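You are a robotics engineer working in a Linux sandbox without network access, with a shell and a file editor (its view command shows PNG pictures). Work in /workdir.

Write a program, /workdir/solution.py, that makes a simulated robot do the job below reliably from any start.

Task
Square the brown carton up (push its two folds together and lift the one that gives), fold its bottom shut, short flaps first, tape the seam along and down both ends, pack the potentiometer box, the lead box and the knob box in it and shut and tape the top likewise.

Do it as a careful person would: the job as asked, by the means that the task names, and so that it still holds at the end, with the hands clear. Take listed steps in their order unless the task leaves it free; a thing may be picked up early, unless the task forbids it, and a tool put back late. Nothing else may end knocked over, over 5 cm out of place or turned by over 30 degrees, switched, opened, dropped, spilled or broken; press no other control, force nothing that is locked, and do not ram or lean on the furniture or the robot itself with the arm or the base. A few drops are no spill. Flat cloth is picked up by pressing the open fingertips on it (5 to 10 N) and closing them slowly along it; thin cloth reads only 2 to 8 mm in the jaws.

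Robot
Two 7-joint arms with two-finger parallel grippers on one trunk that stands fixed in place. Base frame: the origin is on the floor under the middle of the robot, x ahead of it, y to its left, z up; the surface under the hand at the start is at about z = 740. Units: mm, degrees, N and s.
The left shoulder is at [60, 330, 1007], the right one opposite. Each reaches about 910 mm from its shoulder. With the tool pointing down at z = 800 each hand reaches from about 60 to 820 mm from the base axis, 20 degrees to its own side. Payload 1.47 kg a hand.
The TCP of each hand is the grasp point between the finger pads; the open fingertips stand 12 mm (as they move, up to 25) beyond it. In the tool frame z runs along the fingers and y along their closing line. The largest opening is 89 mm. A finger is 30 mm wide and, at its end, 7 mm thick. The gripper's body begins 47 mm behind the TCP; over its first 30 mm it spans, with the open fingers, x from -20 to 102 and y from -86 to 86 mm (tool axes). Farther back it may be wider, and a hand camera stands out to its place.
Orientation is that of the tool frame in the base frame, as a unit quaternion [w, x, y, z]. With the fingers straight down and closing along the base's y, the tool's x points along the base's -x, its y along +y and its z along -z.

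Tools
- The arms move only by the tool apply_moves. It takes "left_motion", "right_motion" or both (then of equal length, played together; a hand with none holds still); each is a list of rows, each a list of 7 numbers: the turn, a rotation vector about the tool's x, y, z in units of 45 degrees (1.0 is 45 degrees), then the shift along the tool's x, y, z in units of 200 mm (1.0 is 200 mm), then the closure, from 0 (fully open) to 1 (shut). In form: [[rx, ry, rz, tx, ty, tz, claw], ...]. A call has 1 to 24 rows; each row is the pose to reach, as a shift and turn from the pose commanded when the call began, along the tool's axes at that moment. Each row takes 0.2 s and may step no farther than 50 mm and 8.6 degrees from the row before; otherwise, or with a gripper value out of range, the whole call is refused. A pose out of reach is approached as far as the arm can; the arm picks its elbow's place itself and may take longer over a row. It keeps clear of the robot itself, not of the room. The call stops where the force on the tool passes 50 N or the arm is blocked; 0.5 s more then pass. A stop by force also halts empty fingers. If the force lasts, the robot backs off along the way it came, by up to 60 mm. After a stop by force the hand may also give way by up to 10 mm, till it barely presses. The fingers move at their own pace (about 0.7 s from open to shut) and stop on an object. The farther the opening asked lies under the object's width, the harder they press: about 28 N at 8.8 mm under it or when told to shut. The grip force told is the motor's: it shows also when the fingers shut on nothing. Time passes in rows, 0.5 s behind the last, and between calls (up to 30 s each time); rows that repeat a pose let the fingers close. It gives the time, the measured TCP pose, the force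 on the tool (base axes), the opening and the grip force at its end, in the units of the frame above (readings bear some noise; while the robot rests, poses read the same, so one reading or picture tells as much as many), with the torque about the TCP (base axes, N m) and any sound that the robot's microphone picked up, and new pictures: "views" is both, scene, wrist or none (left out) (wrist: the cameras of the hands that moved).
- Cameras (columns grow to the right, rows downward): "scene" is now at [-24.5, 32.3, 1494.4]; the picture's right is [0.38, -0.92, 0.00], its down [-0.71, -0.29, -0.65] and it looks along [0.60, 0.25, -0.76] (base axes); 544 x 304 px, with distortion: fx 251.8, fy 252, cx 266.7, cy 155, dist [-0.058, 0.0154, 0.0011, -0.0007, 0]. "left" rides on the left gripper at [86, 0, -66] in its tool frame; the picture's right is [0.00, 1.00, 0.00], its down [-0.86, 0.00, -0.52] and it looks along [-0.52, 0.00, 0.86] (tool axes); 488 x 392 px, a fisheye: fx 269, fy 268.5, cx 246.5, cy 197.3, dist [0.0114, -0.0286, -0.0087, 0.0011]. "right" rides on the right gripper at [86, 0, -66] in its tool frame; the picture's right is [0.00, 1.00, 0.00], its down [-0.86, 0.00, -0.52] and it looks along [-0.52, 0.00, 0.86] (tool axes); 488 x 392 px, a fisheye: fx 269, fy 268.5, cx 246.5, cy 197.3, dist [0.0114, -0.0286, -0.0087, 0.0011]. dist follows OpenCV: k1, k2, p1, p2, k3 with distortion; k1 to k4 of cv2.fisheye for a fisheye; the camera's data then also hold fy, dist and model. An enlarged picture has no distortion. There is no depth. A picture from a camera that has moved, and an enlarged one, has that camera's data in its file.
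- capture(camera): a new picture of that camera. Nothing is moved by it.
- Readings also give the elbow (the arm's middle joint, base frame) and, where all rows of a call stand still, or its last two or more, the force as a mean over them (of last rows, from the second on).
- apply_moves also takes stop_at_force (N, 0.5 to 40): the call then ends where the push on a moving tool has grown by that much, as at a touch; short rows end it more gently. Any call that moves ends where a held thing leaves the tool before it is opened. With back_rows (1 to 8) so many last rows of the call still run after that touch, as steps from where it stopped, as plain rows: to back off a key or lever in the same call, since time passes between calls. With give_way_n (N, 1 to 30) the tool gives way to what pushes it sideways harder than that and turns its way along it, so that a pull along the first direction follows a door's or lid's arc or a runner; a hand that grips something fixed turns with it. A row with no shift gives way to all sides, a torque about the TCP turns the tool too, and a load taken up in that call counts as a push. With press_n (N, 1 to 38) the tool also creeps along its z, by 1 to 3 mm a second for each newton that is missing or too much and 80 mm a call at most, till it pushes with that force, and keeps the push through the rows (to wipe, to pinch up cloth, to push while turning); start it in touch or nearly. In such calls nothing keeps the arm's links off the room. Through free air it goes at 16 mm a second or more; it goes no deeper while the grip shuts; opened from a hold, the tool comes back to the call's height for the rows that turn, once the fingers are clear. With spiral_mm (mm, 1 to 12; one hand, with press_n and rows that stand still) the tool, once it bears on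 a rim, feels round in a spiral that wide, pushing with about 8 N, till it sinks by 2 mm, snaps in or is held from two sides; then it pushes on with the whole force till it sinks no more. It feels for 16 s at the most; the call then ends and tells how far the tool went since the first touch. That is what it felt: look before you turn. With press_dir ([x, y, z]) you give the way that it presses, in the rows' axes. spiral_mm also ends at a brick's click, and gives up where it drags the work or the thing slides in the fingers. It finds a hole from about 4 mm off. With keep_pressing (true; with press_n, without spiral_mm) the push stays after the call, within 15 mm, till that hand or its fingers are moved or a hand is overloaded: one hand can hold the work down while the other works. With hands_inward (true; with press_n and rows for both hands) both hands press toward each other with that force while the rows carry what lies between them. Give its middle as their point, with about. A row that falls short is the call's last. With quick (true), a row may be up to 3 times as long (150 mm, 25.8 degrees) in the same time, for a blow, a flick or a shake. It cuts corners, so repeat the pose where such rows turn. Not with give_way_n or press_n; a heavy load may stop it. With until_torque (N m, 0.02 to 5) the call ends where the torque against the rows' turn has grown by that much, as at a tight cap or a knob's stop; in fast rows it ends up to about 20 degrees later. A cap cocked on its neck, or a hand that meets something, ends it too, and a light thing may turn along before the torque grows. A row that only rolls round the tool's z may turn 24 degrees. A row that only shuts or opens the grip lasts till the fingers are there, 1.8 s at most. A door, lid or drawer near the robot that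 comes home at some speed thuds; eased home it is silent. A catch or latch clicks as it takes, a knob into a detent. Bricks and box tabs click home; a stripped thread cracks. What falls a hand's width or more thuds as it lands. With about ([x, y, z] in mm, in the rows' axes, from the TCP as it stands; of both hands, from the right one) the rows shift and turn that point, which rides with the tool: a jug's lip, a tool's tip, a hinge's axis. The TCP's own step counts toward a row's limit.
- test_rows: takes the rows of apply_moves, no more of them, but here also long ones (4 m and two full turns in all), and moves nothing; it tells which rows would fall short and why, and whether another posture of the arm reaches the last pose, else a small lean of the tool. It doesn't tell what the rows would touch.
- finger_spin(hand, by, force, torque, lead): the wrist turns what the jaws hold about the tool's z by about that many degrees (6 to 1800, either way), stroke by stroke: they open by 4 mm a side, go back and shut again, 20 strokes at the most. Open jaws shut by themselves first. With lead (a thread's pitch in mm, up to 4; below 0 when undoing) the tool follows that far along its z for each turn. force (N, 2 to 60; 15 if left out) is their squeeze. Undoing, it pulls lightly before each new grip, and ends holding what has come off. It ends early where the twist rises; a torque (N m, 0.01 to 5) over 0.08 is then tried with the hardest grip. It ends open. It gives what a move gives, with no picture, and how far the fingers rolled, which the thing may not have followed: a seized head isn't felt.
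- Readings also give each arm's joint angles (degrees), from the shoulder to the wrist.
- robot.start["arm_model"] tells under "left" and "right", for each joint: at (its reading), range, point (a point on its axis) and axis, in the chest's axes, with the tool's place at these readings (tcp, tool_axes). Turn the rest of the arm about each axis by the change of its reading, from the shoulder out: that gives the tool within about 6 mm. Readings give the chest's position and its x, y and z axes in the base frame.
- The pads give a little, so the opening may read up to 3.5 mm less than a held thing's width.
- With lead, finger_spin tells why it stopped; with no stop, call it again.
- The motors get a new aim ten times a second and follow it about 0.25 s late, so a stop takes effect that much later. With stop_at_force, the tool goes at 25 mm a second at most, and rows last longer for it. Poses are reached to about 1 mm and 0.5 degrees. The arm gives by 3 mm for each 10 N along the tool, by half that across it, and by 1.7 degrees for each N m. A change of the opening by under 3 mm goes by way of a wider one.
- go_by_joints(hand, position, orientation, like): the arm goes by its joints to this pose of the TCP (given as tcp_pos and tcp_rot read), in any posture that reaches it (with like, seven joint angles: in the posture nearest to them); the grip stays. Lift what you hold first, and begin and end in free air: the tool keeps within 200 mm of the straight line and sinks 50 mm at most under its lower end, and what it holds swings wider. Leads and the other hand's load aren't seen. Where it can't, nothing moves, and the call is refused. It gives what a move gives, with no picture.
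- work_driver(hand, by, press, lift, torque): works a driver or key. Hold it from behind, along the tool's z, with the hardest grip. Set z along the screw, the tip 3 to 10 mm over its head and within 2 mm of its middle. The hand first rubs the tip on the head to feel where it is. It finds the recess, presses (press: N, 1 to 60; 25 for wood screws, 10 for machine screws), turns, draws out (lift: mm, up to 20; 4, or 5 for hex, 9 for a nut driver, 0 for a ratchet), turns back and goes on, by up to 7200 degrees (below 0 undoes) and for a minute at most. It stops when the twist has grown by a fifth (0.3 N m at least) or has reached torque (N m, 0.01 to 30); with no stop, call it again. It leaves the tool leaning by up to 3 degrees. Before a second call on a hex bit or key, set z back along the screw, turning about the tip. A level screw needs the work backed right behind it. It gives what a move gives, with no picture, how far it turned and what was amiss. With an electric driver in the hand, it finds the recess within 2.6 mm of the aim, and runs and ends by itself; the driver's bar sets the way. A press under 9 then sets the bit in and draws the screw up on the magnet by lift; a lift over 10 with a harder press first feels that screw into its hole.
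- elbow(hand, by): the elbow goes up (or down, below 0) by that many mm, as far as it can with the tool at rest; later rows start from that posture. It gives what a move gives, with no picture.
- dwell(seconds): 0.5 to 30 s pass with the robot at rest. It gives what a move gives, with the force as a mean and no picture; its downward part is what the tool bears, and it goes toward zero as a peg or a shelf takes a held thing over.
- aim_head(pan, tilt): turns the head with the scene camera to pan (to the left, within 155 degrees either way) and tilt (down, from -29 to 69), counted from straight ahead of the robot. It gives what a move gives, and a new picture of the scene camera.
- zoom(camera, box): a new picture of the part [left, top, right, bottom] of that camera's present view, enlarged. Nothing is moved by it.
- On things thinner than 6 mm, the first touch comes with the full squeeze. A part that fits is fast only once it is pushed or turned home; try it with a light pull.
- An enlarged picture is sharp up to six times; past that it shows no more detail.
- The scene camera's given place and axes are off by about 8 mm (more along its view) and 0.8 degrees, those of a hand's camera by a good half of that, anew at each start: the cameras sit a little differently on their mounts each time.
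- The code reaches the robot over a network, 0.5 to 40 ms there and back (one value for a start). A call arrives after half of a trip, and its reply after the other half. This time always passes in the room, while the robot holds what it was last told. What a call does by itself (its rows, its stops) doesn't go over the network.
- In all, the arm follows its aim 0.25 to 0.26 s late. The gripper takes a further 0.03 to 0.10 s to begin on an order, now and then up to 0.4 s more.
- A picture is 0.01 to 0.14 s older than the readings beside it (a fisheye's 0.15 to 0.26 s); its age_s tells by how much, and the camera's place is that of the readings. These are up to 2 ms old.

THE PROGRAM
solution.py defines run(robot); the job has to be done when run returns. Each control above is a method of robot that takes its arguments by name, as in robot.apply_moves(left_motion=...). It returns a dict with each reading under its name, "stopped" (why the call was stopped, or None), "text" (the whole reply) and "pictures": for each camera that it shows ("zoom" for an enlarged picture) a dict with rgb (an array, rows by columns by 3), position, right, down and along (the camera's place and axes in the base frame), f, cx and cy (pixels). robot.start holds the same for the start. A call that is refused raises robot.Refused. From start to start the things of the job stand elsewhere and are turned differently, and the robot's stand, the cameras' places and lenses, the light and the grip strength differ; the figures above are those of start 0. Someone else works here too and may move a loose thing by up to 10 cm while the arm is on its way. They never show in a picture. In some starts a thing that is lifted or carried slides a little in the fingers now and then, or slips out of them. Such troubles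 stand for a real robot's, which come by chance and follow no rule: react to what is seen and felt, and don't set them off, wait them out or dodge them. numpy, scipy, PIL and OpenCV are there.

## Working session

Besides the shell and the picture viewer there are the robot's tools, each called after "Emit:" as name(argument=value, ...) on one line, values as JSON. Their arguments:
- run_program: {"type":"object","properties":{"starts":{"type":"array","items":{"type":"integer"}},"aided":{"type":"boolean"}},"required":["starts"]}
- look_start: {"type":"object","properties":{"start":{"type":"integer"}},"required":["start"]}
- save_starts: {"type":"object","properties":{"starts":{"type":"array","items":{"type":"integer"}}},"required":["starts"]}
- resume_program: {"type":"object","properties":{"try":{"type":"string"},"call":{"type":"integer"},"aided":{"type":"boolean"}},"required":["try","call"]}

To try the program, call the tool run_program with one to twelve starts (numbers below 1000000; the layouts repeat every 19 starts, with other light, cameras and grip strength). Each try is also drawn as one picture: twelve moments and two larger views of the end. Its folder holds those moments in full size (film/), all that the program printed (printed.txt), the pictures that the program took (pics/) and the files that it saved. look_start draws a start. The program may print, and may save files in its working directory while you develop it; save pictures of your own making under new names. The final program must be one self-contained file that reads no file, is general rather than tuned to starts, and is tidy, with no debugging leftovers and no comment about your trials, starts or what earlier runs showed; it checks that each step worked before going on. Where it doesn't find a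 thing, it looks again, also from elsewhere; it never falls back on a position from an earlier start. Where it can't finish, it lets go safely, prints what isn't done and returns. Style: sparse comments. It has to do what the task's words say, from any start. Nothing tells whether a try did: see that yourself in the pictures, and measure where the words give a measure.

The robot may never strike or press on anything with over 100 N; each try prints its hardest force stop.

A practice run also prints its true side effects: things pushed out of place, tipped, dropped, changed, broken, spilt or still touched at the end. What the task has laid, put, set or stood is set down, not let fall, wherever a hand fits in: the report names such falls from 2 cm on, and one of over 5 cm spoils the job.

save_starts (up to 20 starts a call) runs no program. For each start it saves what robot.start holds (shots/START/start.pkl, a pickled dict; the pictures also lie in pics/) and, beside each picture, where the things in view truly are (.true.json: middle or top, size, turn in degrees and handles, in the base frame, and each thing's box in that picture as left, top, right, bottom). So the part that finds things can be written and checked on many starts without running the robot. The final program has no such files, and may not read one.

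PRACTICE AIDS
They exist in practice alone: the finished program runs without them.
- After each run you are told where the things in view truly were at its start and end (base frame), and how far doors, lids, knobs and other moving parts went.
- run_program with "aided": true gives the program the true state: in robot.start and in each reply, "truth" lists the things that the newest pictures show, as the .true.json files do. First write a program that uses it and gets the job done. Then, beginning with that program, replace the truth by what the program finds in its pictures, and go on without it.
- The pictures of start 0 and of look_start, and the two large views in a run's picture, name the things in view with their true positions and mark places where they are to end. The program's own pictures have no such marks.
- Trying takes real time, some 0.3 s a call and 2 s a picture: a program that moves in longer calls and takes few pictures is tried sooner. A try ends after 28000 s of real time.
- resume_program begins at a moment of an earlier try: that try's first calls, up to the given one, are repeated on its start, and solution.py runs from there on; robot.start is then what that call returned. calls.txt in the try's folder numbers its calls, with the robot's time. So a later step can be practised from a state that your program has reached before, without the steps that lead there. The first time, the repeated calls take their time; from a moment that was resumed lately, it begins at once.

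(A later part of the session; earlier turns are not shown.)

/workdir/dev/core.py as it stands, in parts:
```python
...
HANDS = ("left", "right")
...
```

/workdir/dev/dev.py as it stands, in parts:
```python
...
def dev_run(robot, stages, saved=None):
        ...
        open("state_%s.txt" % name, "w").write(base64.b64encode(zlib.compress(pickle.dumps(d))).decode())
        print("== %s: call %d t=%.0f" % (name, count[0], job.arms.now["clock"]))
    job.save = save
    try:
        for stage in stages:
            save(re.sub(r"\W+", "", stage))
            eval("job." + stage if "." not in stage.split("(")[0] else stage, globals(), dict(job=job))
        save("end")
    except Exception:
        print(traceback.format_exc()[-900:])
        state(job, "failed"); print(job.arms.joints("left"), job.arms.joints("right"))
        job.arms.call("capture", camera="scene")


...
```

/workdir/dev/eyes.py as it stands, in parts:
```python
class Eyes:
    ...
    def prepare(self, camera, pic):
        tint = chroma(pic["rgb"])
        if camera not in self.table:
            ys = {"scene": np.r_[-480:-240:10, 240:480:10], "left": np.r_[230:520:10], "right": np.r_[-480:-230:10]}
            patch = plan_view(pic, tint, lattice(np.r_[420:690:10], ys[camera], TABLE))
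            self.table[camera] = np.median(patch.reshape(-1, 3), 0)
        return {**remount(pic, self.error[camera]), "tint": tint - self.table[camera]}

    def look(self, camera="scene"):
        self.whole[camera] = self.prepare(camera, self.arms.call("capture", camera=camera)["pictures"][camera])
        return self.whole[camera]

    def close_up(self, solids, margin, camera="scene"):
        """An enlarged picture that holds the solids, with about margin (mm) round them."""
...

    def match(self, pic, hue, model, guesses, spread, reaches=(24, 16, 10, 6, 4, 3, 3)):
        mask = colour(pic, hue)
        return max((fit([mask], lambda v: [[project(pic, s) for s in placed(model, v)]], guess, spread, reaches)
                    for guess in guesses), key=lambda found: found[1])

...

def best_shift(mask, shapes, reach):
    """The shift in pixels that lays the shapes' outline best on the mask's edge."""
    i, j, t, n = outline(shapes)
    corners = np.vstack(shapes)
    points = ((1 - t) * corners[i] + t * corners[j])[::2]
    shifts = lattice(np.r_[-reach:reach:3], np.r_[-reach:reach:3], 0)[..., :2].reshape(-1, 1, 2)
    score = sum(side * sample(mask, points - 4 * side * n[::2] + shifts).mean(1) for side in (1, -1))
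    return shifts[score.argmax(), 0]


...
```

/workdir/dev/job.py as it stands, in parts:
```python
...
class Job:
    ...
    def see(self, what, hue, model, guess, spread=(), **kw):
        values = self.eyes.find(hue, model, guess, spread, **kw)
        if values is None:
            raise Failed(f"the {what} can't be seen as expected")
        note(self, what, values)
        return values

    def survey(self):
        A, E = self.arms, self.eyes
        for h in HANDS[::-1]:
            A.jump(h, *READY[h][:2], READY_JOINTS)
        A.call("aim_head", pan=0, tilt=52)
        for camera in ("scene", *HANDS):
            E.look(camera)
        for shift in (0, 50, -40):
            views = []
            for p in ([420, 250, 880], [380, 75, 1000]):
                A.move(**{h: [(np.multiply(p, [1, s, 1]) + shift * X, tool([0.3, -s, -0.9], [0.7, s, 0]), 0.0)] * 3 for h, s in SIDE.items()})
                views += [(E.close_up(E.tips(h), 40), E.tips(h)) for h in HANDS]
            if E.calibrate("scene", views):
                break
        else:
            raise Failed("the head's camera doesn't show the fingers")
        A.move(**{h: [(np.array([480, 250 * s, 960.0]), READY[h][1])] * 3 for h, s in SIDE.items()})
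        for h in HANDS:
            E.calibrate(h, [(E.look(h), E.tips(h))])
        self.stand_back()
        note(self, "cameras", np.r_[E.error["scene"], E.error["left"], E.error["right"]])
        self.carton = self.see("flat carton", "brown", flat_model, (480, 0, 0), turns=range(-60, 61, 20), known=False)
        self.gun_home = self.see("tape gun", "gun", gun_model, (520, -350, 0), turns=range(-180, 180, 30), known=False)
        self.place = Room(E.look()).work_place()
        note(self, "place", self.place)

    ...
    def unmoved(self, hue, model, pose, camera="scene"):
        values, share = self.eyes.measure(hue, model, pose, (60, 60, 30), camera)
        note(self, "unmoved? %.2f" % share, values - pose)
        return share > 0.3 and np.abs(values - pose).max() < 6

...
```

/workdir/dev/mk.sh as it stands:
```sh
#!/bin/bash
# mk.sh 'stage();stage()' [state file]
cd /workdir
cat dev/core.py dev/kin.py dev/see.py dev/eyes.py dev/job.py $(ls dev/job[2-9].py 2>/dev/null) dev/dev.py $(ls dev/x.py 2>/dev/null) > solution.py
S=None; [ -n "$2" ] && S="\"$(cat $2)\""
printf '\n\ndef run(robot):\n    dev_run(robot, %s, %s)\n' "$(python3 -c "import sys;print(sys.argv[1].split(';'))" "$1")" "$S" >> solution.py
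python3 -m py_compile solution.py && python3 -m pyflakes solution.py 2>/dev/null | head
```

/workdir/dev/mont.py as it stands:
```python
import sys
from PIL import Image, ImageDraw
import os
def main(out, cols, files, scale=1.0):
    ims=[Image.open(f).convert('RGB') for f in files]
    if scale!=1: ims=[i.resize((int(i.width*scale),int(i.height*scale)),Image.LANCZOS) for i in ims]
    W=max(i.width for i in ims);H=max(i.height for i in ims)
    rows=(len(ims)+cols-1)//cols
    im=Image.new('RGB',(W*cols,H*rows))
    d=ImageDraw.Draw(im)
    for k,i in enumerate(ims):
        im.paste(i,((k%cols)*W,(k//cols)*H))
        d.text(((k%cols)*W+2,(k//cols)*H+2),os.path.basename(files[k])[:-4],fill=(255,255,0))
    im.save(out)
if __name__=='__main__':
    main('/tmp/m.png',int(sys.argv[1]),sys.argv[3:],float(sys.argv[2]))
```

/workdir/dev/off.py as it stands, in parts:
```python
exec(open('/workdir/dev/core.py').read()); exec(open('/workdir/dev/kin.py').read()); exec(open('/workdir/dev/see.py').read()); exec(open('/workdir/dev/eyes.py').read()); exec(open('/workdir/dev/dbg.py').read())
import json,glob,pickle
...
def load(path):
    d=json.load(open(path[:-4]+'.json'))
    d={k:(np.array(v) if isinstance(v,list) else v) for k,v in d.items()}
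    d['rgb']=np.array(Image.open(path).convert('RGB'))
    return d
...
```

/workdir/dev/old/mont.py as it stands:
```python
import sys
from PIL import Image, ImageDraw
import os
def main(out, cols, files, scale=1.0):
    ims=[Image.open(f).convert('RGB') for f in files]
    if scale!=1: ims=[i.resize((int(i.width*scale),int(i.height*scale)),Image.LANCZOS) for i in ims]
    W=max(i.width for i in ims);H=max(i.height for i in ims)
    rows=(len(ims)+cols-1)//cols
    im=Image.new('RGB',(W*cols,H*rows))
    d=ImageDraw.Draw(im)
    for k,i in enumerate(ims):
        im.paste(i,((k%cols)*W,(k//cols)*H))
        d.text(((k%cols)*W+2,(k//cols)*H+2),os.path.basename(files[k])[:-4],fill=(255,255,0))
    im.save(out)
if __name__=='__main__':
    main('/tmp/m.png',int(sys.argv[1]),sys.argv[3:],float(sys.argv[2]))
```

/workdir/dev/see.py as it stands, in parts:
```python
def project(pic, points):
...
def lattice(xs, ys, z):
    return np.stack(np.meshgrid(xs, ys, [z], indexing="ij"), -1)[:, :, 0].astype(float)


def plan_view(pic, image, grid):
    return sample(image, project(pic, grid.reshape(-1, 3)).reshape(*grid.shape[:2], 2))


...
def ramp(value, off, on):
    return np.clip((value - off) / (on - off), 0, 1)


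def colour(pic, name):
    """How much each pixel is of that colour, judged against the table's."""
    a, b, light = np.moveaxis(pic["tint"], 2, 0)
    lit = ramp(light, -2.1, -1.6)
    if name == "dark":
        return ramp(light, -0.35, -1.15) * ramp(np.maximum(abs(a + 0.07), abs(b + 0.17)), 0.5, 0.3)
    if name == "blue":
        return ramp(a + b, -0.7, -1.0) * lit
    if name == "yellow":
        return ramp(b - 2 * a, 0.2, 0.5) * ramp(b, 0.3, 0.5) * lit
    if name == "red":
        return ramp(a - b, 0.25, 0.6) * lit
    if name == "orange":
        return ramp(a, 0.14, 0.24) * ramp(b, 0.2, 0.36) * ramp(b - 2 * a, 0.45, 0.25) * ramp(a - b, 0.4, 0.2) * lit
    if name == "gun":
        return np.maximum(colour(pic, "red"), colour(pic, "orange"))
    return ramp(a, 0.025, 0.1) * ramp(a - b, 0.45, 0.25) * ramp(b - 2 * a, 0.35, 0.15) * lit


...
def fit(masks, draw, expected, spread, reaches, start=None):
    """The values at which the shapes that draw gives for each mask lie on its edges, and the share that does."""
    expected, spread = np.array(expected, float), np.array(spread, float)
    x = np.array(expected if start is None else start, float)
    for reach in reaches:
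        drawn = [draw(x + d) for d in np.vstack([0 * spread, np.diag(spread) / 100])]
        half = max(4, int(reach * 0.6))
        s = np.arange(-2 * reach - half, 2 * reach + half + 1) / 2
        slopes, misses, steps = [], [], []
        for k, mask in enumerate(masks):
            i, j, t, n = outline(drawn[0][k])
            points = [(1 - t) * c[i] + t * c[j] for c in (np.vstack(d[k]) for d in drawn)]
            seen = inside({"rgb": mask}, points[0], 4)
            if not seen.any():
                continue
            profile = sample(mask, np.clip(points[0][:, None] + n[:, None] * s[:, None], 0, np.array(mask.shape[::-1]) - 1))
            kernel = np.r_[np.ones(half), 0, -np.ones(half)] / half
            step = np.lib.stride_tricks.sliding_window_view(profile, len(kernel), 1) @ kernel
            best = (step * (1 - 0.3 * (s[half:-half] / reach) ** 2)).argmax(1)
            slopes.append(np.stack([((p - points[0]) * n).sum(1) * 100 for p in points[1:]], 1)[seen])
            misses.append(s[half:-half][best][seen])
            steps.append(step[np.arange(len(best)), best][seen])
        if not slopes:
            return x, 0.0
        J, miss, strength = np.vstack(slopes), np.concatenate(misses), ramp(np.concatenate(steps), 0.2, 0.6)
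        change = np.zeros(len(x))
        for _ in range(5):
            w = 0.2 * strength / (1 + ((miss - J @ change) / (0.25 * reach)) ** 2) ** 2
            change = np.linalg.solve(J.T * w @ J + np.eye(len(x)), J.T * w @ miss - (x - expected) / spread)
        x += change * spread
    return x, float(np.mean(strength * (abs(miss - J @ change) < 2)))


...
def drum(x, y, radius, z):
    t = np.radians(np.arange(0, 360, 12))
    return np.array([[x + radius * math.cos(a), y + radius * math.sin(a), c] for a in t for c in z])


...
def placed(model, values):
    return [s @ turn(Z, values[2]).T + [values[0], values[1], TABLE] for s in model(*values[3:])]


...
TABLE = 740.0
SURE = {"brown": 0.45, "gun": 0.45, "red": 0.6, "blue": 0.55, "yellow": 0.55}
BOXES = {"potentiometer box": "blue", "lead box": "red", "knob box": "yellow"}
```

View /tmp/m.png

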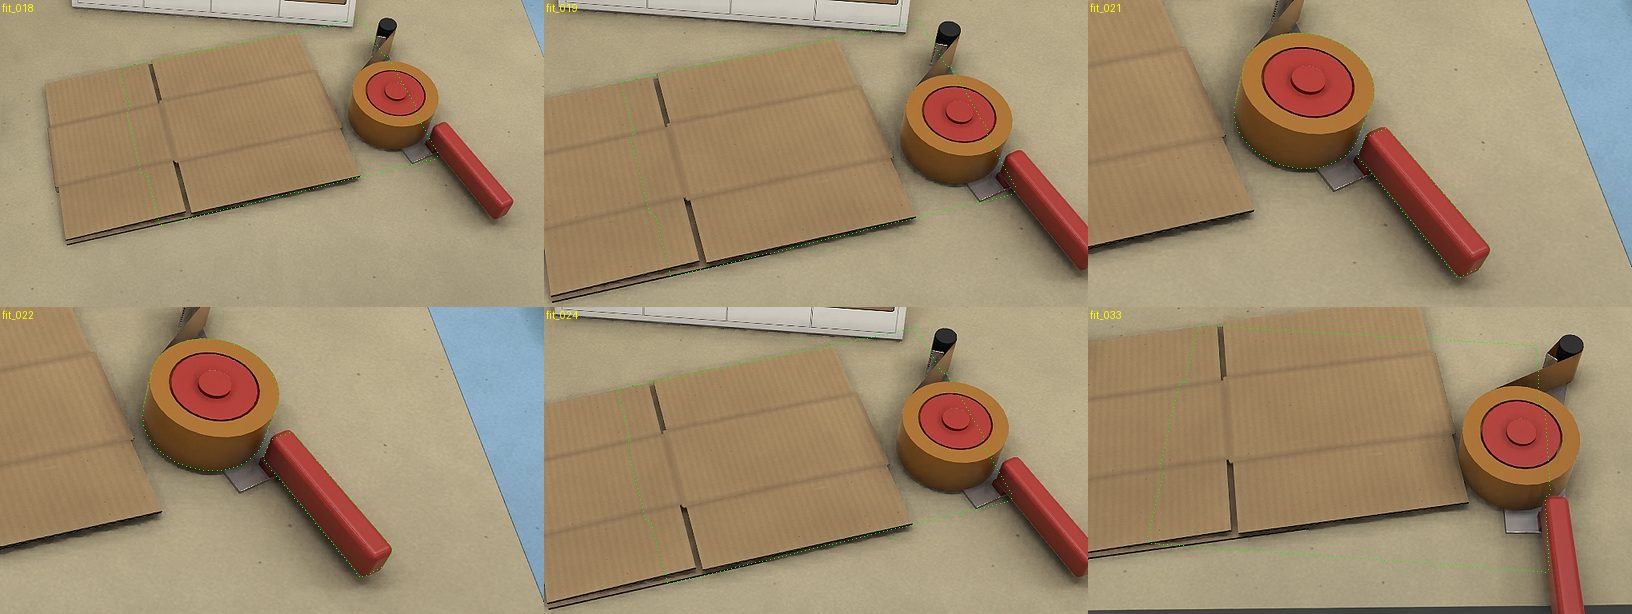

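```bash
cd /workdir; python3 - <<'E'
s=open('/workdir/dev/eyes.py').read()
a=s.index('    def match(');b=s.index('def best_shift')
s=s[:a]+'''    def match(self, pic, hue, model, guess, spread, reaches=(24, 16, 10, 6, 4, 3, 3)):
        return fit([colour(pic, hue)], lambda v: [[project(pic, s) for s in placed(model, v)]], guess, spread, reaches)

    def measure(self, hue, model, guess, spread=(), camera="scene"):
        pic = self.close_up(placed(model, guess), 30, camera)
        return self.match(pic, hue, model, guess, np.r_[60, 60, 30, spread])

    def find(self, hue, model, guess, spread=(), turns=range(-40, 41, 10), known=True, cameras=("scene", *HANDS)):
        """The values (x, y, yaw and the model's own) of a thing on the table, or None."""
        guess = np.array(guess, float)
        for camera in cameras:
            if known and camera == cameras[0]:
                values, share = self.measure(hue, model, guess, spread, camera)
                if share > SURE[hue] + 0.1:
                    return values
            for values in likely_places(self.look(camera), hue, model, guess, turns):
                start = values
                values, share = self.measure(hue, model, start, spread, camera)
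                if share > 0.15 and np.abs(values - start)[:2].max() > 12:
                    values, share = self.measure(hue, model, values, spread, camera)
                if share > SURE[hue]:
                    return values
        return None


def likely_places(pic, hue, model, guess, turns):
    """The three places on the table where the colour fills the model's outline best."""
    eye, level = pic["position"], TABLE + np.mean([s[:, 2].mean() for s in model(*guess[3:])])
    grid = lattice(np.r_[150:960:5], np.r_[-650:700:5], level)
    plan = plan_view(pic, colour(pic, hue), grid)
    scores = []
    for t in turns:
        inner = np.zeros((121, 121), np.uint8)
        for s in placed(model, np.r_[guess[:2], guess[2] + t, guess[3:]]):
            shadow = (eye + (s - eye) * (level - eye[2]) / np.minimum(s[:, 2:] - eye[2], -1))[:, :2] - guess[:2]
            cv2.fillConvexPoly(inner, cv2.convexHull(np.round(shadow[:, ::-1] / 5 + 60).astype(np.int32)), 1)
        band = cv2.dilate(inner, np.ones((7, 7))) - inner
        scores.append(cv2.filter2D(plan, -1, inner / max(inner.sum(), 1) - band / max(band.sum(), 1), borderType=cv2.BORDER_CONSTANT))
    scores = np.array(scores)
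    for _ in range(3):
        k, i, j = np.unravel_index(scores.argmax(), scores.shape)
        if scores[k, i, j] < 0.2:
            return
        yield np.r_[grid[i, j, :2], guess[2] + turns[k], guess[3:]]
        scores[:, max(i - 10, 0):i + 11, max(j - 10, 0):j + 11] = 0


'''+s[b:]
open('/workdir/dev/eyes.py','w').write(s)
s=open('/workdir/dev/see.py').read()
s=s.replace("slopes, misses, steps = [], [], []","slopes, misses, steps, normals = [], [], [], []")
s=s.replace("            misses.append(","            normals.append(n[seen])\n            misses.append(")
s=s.replace("    return x, float(np.mean(strength * (abs(miss - J @ change) < 2)))","""    held = strength * (abs(miss - J @ change) < 2.5)
    facing = (np.vstack(normals) @ drum(0, 0, 1, (0,))[:15, :2].T) ** 4
    return x, float((held @ facing / (facing.sum(0) + 3)).min())""")
s=s.replace("and the share that does.","and the least share that does in any direction.")
s=s.replace("* ramp(b - 2 * a, 0.35, 0.15) * lit","* ramp(b - 2 * a, 0.35, 0.15) * lit * (1 - colour(pic, \"orange\"))")
open('/workdir/dev/see.py','w').write(s)
s=open('/workdir/dev/job.py').read()
s=s.replace("turns=range(-60, 61, 20)","turns=range(-80, 91, 5)").replace("turns=range(-180, 180, 30)","turns=range(-180, 180, 10)").replace("self.eyes.measure(hue, model, pose, (60, 60, 30), camera)","self.eyes.measure(hue, model, pose, camera=camera)")
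open('/workdir/dev/job.py','w').write(s)
s=open('/workdir/dev/dev.py').read()
s=s.replace("traceback.format_exc()[-900:]","[l.strip() for l in traceback.format_exc().split('\\n') if ', in ' in l][-4:], traceback.format_exc().strip().split('\\n')[-1][:300]").replace("    except Exception:\n        print(","    except Exception:\n        print('FAILED', ")
open('/workdir/dev/dev.py','w').write(s)
E
cat > /tmp/a.py <<'E'
exec(open('/workdir/dev/off.py').read())
import time
for i in range(10):
    E=Eyes(None);p=E.prepare('scene',load(f'runs/039_start{i}/pics/004_scene.png'))
    t=time.time()
    o=[next(likely_places(p,h,m,np.array(g,float),tu),None) for h,m,g,tu in [('brown',flat_model,(480,0,0),range(-80,91,5)),('gun',gun_model,(520,-350,0),range(-180,180,10))]+[(h,box_model,(520,330,0),range(-90,90,10)) for h in BOXES.values()]]
    print(i,*[v.astype(int) for v in o],round(time.time()-t,1))
E
python3 /tmp/a.py; dev/mk.sh 'survey();square();stand_up()'
```

```text
0 [540  30  15] [ 530 -245   30] [525 345 -10] [495 505  80] [720 405  40] 0.4
1 [540 -20 -10] [ 570 -390   10] [490 270 -70] [ 490 -430   20] [700 360 -90] 0.4
2 [480  85   5] [ 490 -270   10] [370 345 -70] [580 310   0] [585 410  20] 0.4
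3 [415 -50   0] [ 445 -380   10] [275 205  70] [ 365 -420   20] [625 275  70] 0.4
4 [425  75  -5] [ 515 -180    0] [360 445  30] [505 400  40] [625 470  70] 0.4
5 [535 -35 -20] [ 485 -410   10] [410 390  70] [ 405 -450   20] [570 240 -40] 0.4
6 [505 -55  15] [ 475 -385   20] [470 410  70] [ 390 -445   30] [660 305  30] 0.4
7 [435   5  40] [ 575 -425    0] [320 355  30] [495 270 -70] [615 275 -50] 0.4
8 [420 -30  20] [ 525 -355  -10] [390 370  40] [540 295 -90] [670 280  40] 0.5
9 [615 -85   5] [ 610 -350   20] [515 205  80] [ 535 -410   30] [745 245  50] 0.4
```

Emit:
run_program(starts=[0], aided=true)

```text
start 0: the program ran to its end; ended at 107 s after 68 calls; force stops 0; side effects: none; picture: runs/041_start0/film.png
truly, at the start (base frame, mm): brown carton middle [515.0, 99.0, 742.0], turned -76.0 degrees; potentiometer box middle [518.0, 340.0, 760.0], turned -14.0 degrees; brown carton inside top [472.0, 89.0, 818.0], turned -76.0 degrees; lead box middle [495.0, 498.0, 760.0], turned 79.0 degrees; knob box middle [719.0, 398.0, 760.0], turned -140.0 degrees; brown carton back bottom flap middle [464.0, -67.0, 751.0], turned to 0.0 degrees (shut 90.0, open 0.0); brown carton back wall middle [551.0, -47.0, 751.0], turned to 178.0 degrees (shut 90.0, open 0.0); brown carton front bottom flap middle [429.0, 78.0, 742.0], turned to 0.0 degrees (shut 90.0, open 0.0); brown carton left bottom flap middle [425.0, 113.0, 748.0], turned to 0.0 degrees (shut 90.0, open 0.0); brown carton left wall middle [507.0, 133.0, 748.0], turned to 2.0 degrees (shut 90.0, open 0.0); brown carton back top flap middle [637.0, -26.0, 751.0], turned to 0.0 degrees (shut 90.0, open 0.0); brown carton front top flap middle [602.0, 120.0, 742.0], turned to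 0.0 degrees (shut 90.0, open 0.0); red tape gun middle [521.0, -255.0, 769.0], turned 25.0 degrees; brown carton left top flap middle [590.0, 153.0, 748.0], turned to 0.0 degrees (shut 90.0, open 0.0); carton leaflet middle [835.0, -7.0, 873.0], turned -97.0 degrees
truly, at the end (base frame, mm): brown carton middle [454.0, 78.0, 742.0], turned -90.0 degrees; potentiometer box middle [566.0, 298.0, 760.0], turned -12.0 degrees; brown carton inside top [409.0, 78.0, 818.0], turned -90.0 degrees; lead box middle [495.0, 498.0, 760.0], turned 79.0 degrees; knob box middle [719.0, 398.0, 760.0], turned -140.0 degrees; brown carton right wall middle [453.0, -43.0, 818.0], turned to 83.4 degrees (shut 90.0, open 0.0); brown carton left wall middle [454.0, 181.0, 818.0], turned to 83.4 degrees (shut 90.0, open 0.0); brown carton right bottom flap middle [368.0, -42.0, 818.0], turned to 0.0 degrees (shut 90.0, open 0.0); brown carton right top flap middle [538.0, -43.0, 818.0], turned to 0.0 degrees (shut 90.0, open 0.0); brown carton back wall middle [454.0, 61.0, 894.0], turned to 96.6 degrees (shut 90.0, open 0.0); brown carton left bottom flap middle [369.0, 182.0, 818.0], turned to 0.0 degrees (shut 90.0, open 0.0); brown carton left top flap middle [539.0, 181.0, 818.0], turned to 0.0 degrees (shut 90.0, open 0.0); brown carton back bottom flap middle [365.0, 61.0, 894.0], turned to 0.0 degrees (shut 90.0, open 0.0); brown carton back top flap middle [543.0, 60.0, 894.0], turned to 0.0 degrees (shut 90.0, open 0.0); red tape gun middle [521.0, -255.0, 769.0], turned 25.0 degrees; brown carton front bottom flap middle [365.0, 78.0, 742.0], turned to 0.1 degrees (shut 90.0, open 0.0)
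truly, parts that move: brown carton back bottom flap turns from 90 (shut) to 0 (open) degrees: 0 at the start, 0 to 0 on the way, 0 at the end; brown carton back wall turns from 90 (shut) to 0 (open) degrees: 178 at the start, 45 to 178 on the way, 96.6 at the end; brown carton front bottom flap turns from 90 (shut) to 0 (open) degrees: 0 at the start, 0 to 0.1 on the way, 0.1 at the end; brown carton left bottom flap turns from 90 (shut) to 0 (open) degrees: 0 at the start, 0 to 0 on the way, 0 at the end; brown carton left wall turns from 90 (shut) to 0 (open) degrees: 2 at the start, 2 to 135 on the way, 83.4 at the end; brown carton back top flap turns from 90 (shut) to 0 (open) degrees: 0 at the start, 0 to 0 on the way, 0 at the end; brown carton front top flap turns from 90 (shut) to 0 (open) degrees: 0 at the start, 0 to 0.4 on the way, 0.4 at the end; brown carton left top flap turns from 90 (shut) to 0 (open) degrees: 0 at the start, 0 to 0 on the way, 0 at the end
== survey: call 0 t=0
cameras [-0.2, 0.2, 0.6, 0.8, 2.0, 0.5, 0.1, 0.0, 0.1, -3.1, -1.6, 2.6, 0.0, 0.0, 0.0, 0.0, 0.0, 0.0] [0.00]
flat carton [533.7, 25.6, 14.6] [0.76]
tape gun [521.8, -253.6, 25.6] true [521.0, -255.0, 769.0] 25.0 [0.61]
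place [520.0, 10.0] [0.61]
== square: call 21 t=18
flat carton [533.7, 25.7, 14.6] [0.83]
slide to [443.7, 49.7, 0.0] [0.83]
  pressed t=25 l e[1, -1, 2] F[-1.8, 1.5, 5.1] w60 r e[0, -2, 2] F[-2.4, -2.8, 9.6] w61
  slid t=29 l e[1, -1, 2] F[0.8, -0.2, 3.8] w61 r e[2, -1, 2] F[3.6, -1.4, 7.0] w61
flat carton [452.3, 48.6, -0.7] lw=2 [0.82]
unmoved? 0.84 [-0.3, -0.0, 0.1] [0.84]
  pushed t=43 l e[0, 3, 1] F[-1.0, 6.9, 0.3] w70 r e[1, -5, -1] F[-0.8, -7.7, 1.8] w70
  popped t=47 l e[0, 5, 1] F[-0.1, 10.4, 0.2] w70 r e[0, -5, -4] F[0.2, -8.2, -1.8] w70
  75 t=50 l e[0, -1, 1] F[-0.5, 1.9, -1.3] w70 r e[2, 0, -2] F[-0.2, -1.3, 1.2] w70
opened carton [446.8, 123.3, -1.3, 22.4] lw=25 [0.79]
  88 t=66 l e[-2, -1, -1] F[0.7, 2.2, -1.8] w70 r e[-2, -3, 2] F[-0.3, -2.8, 1.4] w60
  press t=69 l e[-2, -2, -2] F[0.0, 0.0, -0.3] w70 r e[-1, 0, 5] F[-1.7, -1.9, 5.7] w61
  peak t=74 l e[-1, -3, -1] F[0.0, 0.2, -0.9] w70 r e[0, -2, 6] F[0.4, -1.6, 4.4] w61
opened carton [449.7, 60.0, -0.4, 78.2] true [450.  44. 817.] front [450.  60.] yaw -91.0 bw=102 lw=78 [0.88]
  press t=91 l e[0, 0, 0] F[-0.6, -0.5, 0.1] w89 r e[-1, 2, 5] F[-1.8, -0.8, 4.7] w61
  peak t=96 l e[0, 0, 0] F[0.2, -0.1, 0.3] w89 r e[1, -2, 6] F[0.2, -2.2, 4.5] w61
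opened carton [453.0, 79.3, -0.2, 83.2] true [454.   69.5 818. ] front [454.  78.] yaw -90.0 bw=97 lw=83 [0.86]
== stand_up: call 66 t=104
FAILED ['File "solution.py", line 750, in tip_over', 'File "solution.py", line 725, in carry', 'File "solution.py", line 149, in hover', 'File "solution.py", line 146, in move'] <run_path>.Failed: a move was stopped: stopped in row 11 (left hand): the arm was blocked (forearm on something outside); the commanded pose is now the measured one
  failed t=108 l e[0, 0, 0] F[-0.8, -1.2, 1.0] w60 r e[0, 0, 0] F[0.6, -1.5, 1.2] w60
[ 42.9 -38.5 -31.8 165.9  62.3   0.3  25. ] [ 39.8 -14.9 -12.5 164.9  -7.1 -19.9 113.8]
```

```bash
cd /workdir; grep -h "REST\|again\|^peak" runs/013_start17/printed.txt runs/012_start17/printed.txt | cut -c1-200 | sed 's/[A-Za-z]*[bt]f=[-0-9]* //g' | head -12; sed -n '/^def run/,$p' runs/013_start17/solution.py | tail -8 | cut -c1-200; head -3 runs/023_start17/printed.txt | cut -c1-200; grep -n "lw=\|wall" runs/023_start17/printed.txt runs/026_start17/printed.txt| sed 's/[A-Za-z]*[bt]f=[-0-9]* //g' | cut -c1-150| head -8; F=runs/041_start0/film; python3 dev/mont.py 3 0.8 $F/03* $F/04* $F/05* $F/06* $F/07* $F/11*
```

```text
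REST bw=156 lw=24 carton [470.0, 90.0, 742.0] yaw -90.0 tilt 0 z [740.0, 743.0]
peak t=34.5 | l p=[465.5, 339.5, 971.8] e=[-2.5, -0.7, -0.7]/0.2 F=[0.5, 0.4, 0.0] w=88.9 | r p=[469.2, 110.7, 865.0] e=[1.2, 0.5, 7.2]/0.2 F=[-0.8, -3.7, 10.2] w=61.0
REST bw=106 lw=74 carton [468.0, 105.0, 742.0] yaw -90.0 tilt 0 z [740.0, 743.0]
again bw=98 lw=82 carton [468.0, 109.0, 742.0] yaw -90.0 tilt 0 z [740.0, 743.0]
peak t=45.1 | l p=[464.9, 339.2, 972.3] e=[-3.1, -1.0, -0.2]/0.1 F=[0.9, 0.0, 0.7] w=88.9 | r p=[474.5, 127.2, 862.1] e=[6.5, 0.2, 24.3]/1.6 F=[-2.9, -12.6, 35.7] w=65.9
REST bw=105 lw=75 carton [459.0, 101.0, 742.0] yaw -88.0 tilt 0 z [740.0, 743.0]
again bw=95 lw=85 carton [459.0, 103.0, 742.0] yaw -89.0 tilt 0 z [740.0, 744.0]
peak t=56.8 | l p=[465.8, 339.3, 972.0] e=[-2.2, -0.9, -0.5]/0.2 F=[-0.6, 0.5, 1.3] w=88.9 | r p=[483.0, 137.5, 863.7] e=[0.0, 0.0, 0.0]/0.0 F=[-0.2, -1.2, 5.9] w=61.0 STOP stopped in row 5 (right han
REST bw=91 lw=89 carton [451.0, 107.0, 742.0] yaw -88.0 tilt 0 z [740.0, 743.0]
again bw=88 lw=92 carton [452.0, 107.0, 742.0] yaw -88.0 tilt 0 z [740.0, 744.0]
REST bw=156 lw=24 carton [470.0, 91.0, 742.0] yaw -91.0 tilt 0 z [740.0, 743.0]
peak t=33.5 | l p=[467.5, 343.6, 970.9] e=[-0.5, 3.4, -1.6]/0.3 F=[0.1, 0.3, -0.1] w=88.9 | r p=[469.4, 56.4, 895.8] e=[0.0, 0.0, 0.0]/0.0 F=[0.3, -0.2, 1.9] w=59.9 STOP stopped in row 9 (right hand):
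    r = A.move(right=[(hk(88, 17),)], mm=3)
    show(A, "press", r); snap(A)
    r = A.move(left=[(pl + 40 * Y + 40 * Z,), (pl + 130 * Y + 200 * Z,)]); show(A, "left off"); snap(A)
    for peak in (135, 145, 155):
        r = A.move(right=[(hk(a, 19),) for a in np.linspace(90, peak, 12)], push=True)
        show(A, "peak", r); snap(A)
        r = A.move(right=[(hk(a, 12),) for a in np.linspace(peak, 90, 8)] + [(hk(85, 4),), (hk(70, 0),), (hk(55, -4),), (hk(55, -40),)], push=True); snap(A, "REST")
        r = A.move(right=[(hk(55, 0),), (hk(70, 2),), (hk(85, 4),), (hk(88, 17),)], mm=8); snap(A, "again")
 Bbf=0 Btf=0 bw=91 fbf=0 ftf=0 lbf=0 ltf=1 lw=89 rbf=-0 rtf=-0 rw=89 carton [452.0, 107.0, 742.0] yaw -88.0 tilt 0 z [740.0, 743.0]
{'': ([452.0, 107.0, 742.0], None), 'left wall': ([448.0, 218.0, 819.0], 89.4), 'left top flap': ([533.0, 220.0, 819.0], 1.0), 'left bottom flap': ([364.0, 216.0, 819.0], 0.0), 'right wall': ([455.0, 
up t=67.9 | l p=[437.0, 271.3, 937.6] e=[-0.7, -0.4, 0.6]/0.3 F=[0.0, -0.1, 0.7] w=60.0 | r p=[448.6, -61.2, 932.7] e=[-0.7, -2.0, -4.3]/0.6 F=[0.7, -0.4, 0.7] w=60.0
runs/023_start17/printed.txt:1: bw=91 lw=89 rw=89 carton [452.0, 107.0, 742.0] yaw -88.0 tilt 0 z [740.0, 743.0]
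runs/023_start17/printed.txt:2:{'': ([452.0, 107.0, 742.0], None), 'left wall': ([448.0, 218.0, 819.0], 89.4), 'left top flap': ([533.0, 220.0, 819.0]
runs/023_start17/printed.txt:14:held bw=89 lw=91 rw=91 carton [395.0, 34.0, 867.0] yaw -88.0 tilt 90 z [816.0, 918.0]
runs/023_start17/printed.txt:16:free bw=89 lw=91 rw=91 carton [394.0, 35.0, 866.0] yaw -88.0 tilt 90 z [816.0, 917.0]
runs/023_start17/printed.txt:17:{'': ([394.0, 35.0, 866.0], None), 'left bottom flap': ([468.0, 150.0, 951.0], 0.0), 'right bottom flap': ([474.0, -74
runs/026_start17/printed.txt:4:free bw=89 lw=91 rw=91 carton [425.0, 75.0, 866.0] yaw -136.0 tilt 90 z [816.0, 917.0]
runs/026_start17/printed.txt:8:free bw=91 lw=89 rw=89 carton [482.0, 98.0, 866.0] yaw -180.0 tilt 90 z [816.0, 917.0]
runs/026_start17/printed.txt:9:{'': ([482.0, 98.0, 866.0], None), 'back wall': ([479.0, -56.0, 866.0], 91.3), 'left wall': ([592.0, 21.0, 866.0], 88.7
```

View /tmp/m.png

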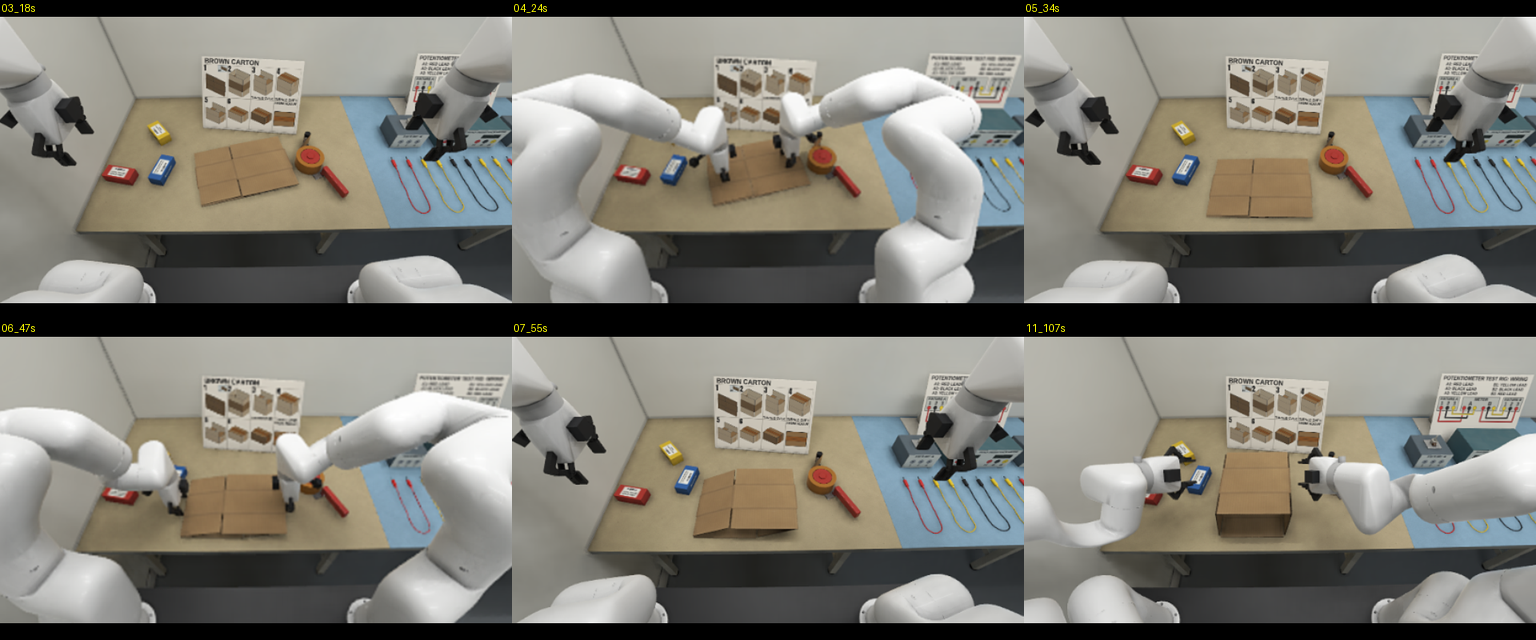

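```bash
cd /workdir; ls dev dev/old; wc -l dev/*.py
```

```text
dev:
core.py
dbg.py
dev.py
e1.py
e2.py
e_flaps.py
exp_square.py
eyes.py
job.py
kin.py
last.sh
mk.sh
mont.py
off.py
old
plan.py
see.py

dev/old:
core.py
dbg.py
e1.py
e2.py
e_flaps.py
exp_square.py
job.py
kin.py
mont.py
off.py
plan.py
see.py
  178 dev/core.py
   83 dev/dbg.py
   72 dev/dev.py
   34 dev/e1.py
   17 dev/e2.py
   36 dev/e_flaps.py
   50 dev/exp_square.py
  143 dev/eyes.py
  235 dev/job.py
   42 dev/kin.py
   16 dev/mont.py
   43 dev/off.py
   32 dev/plan.py
  173 dev/see.py
 1154 total
```

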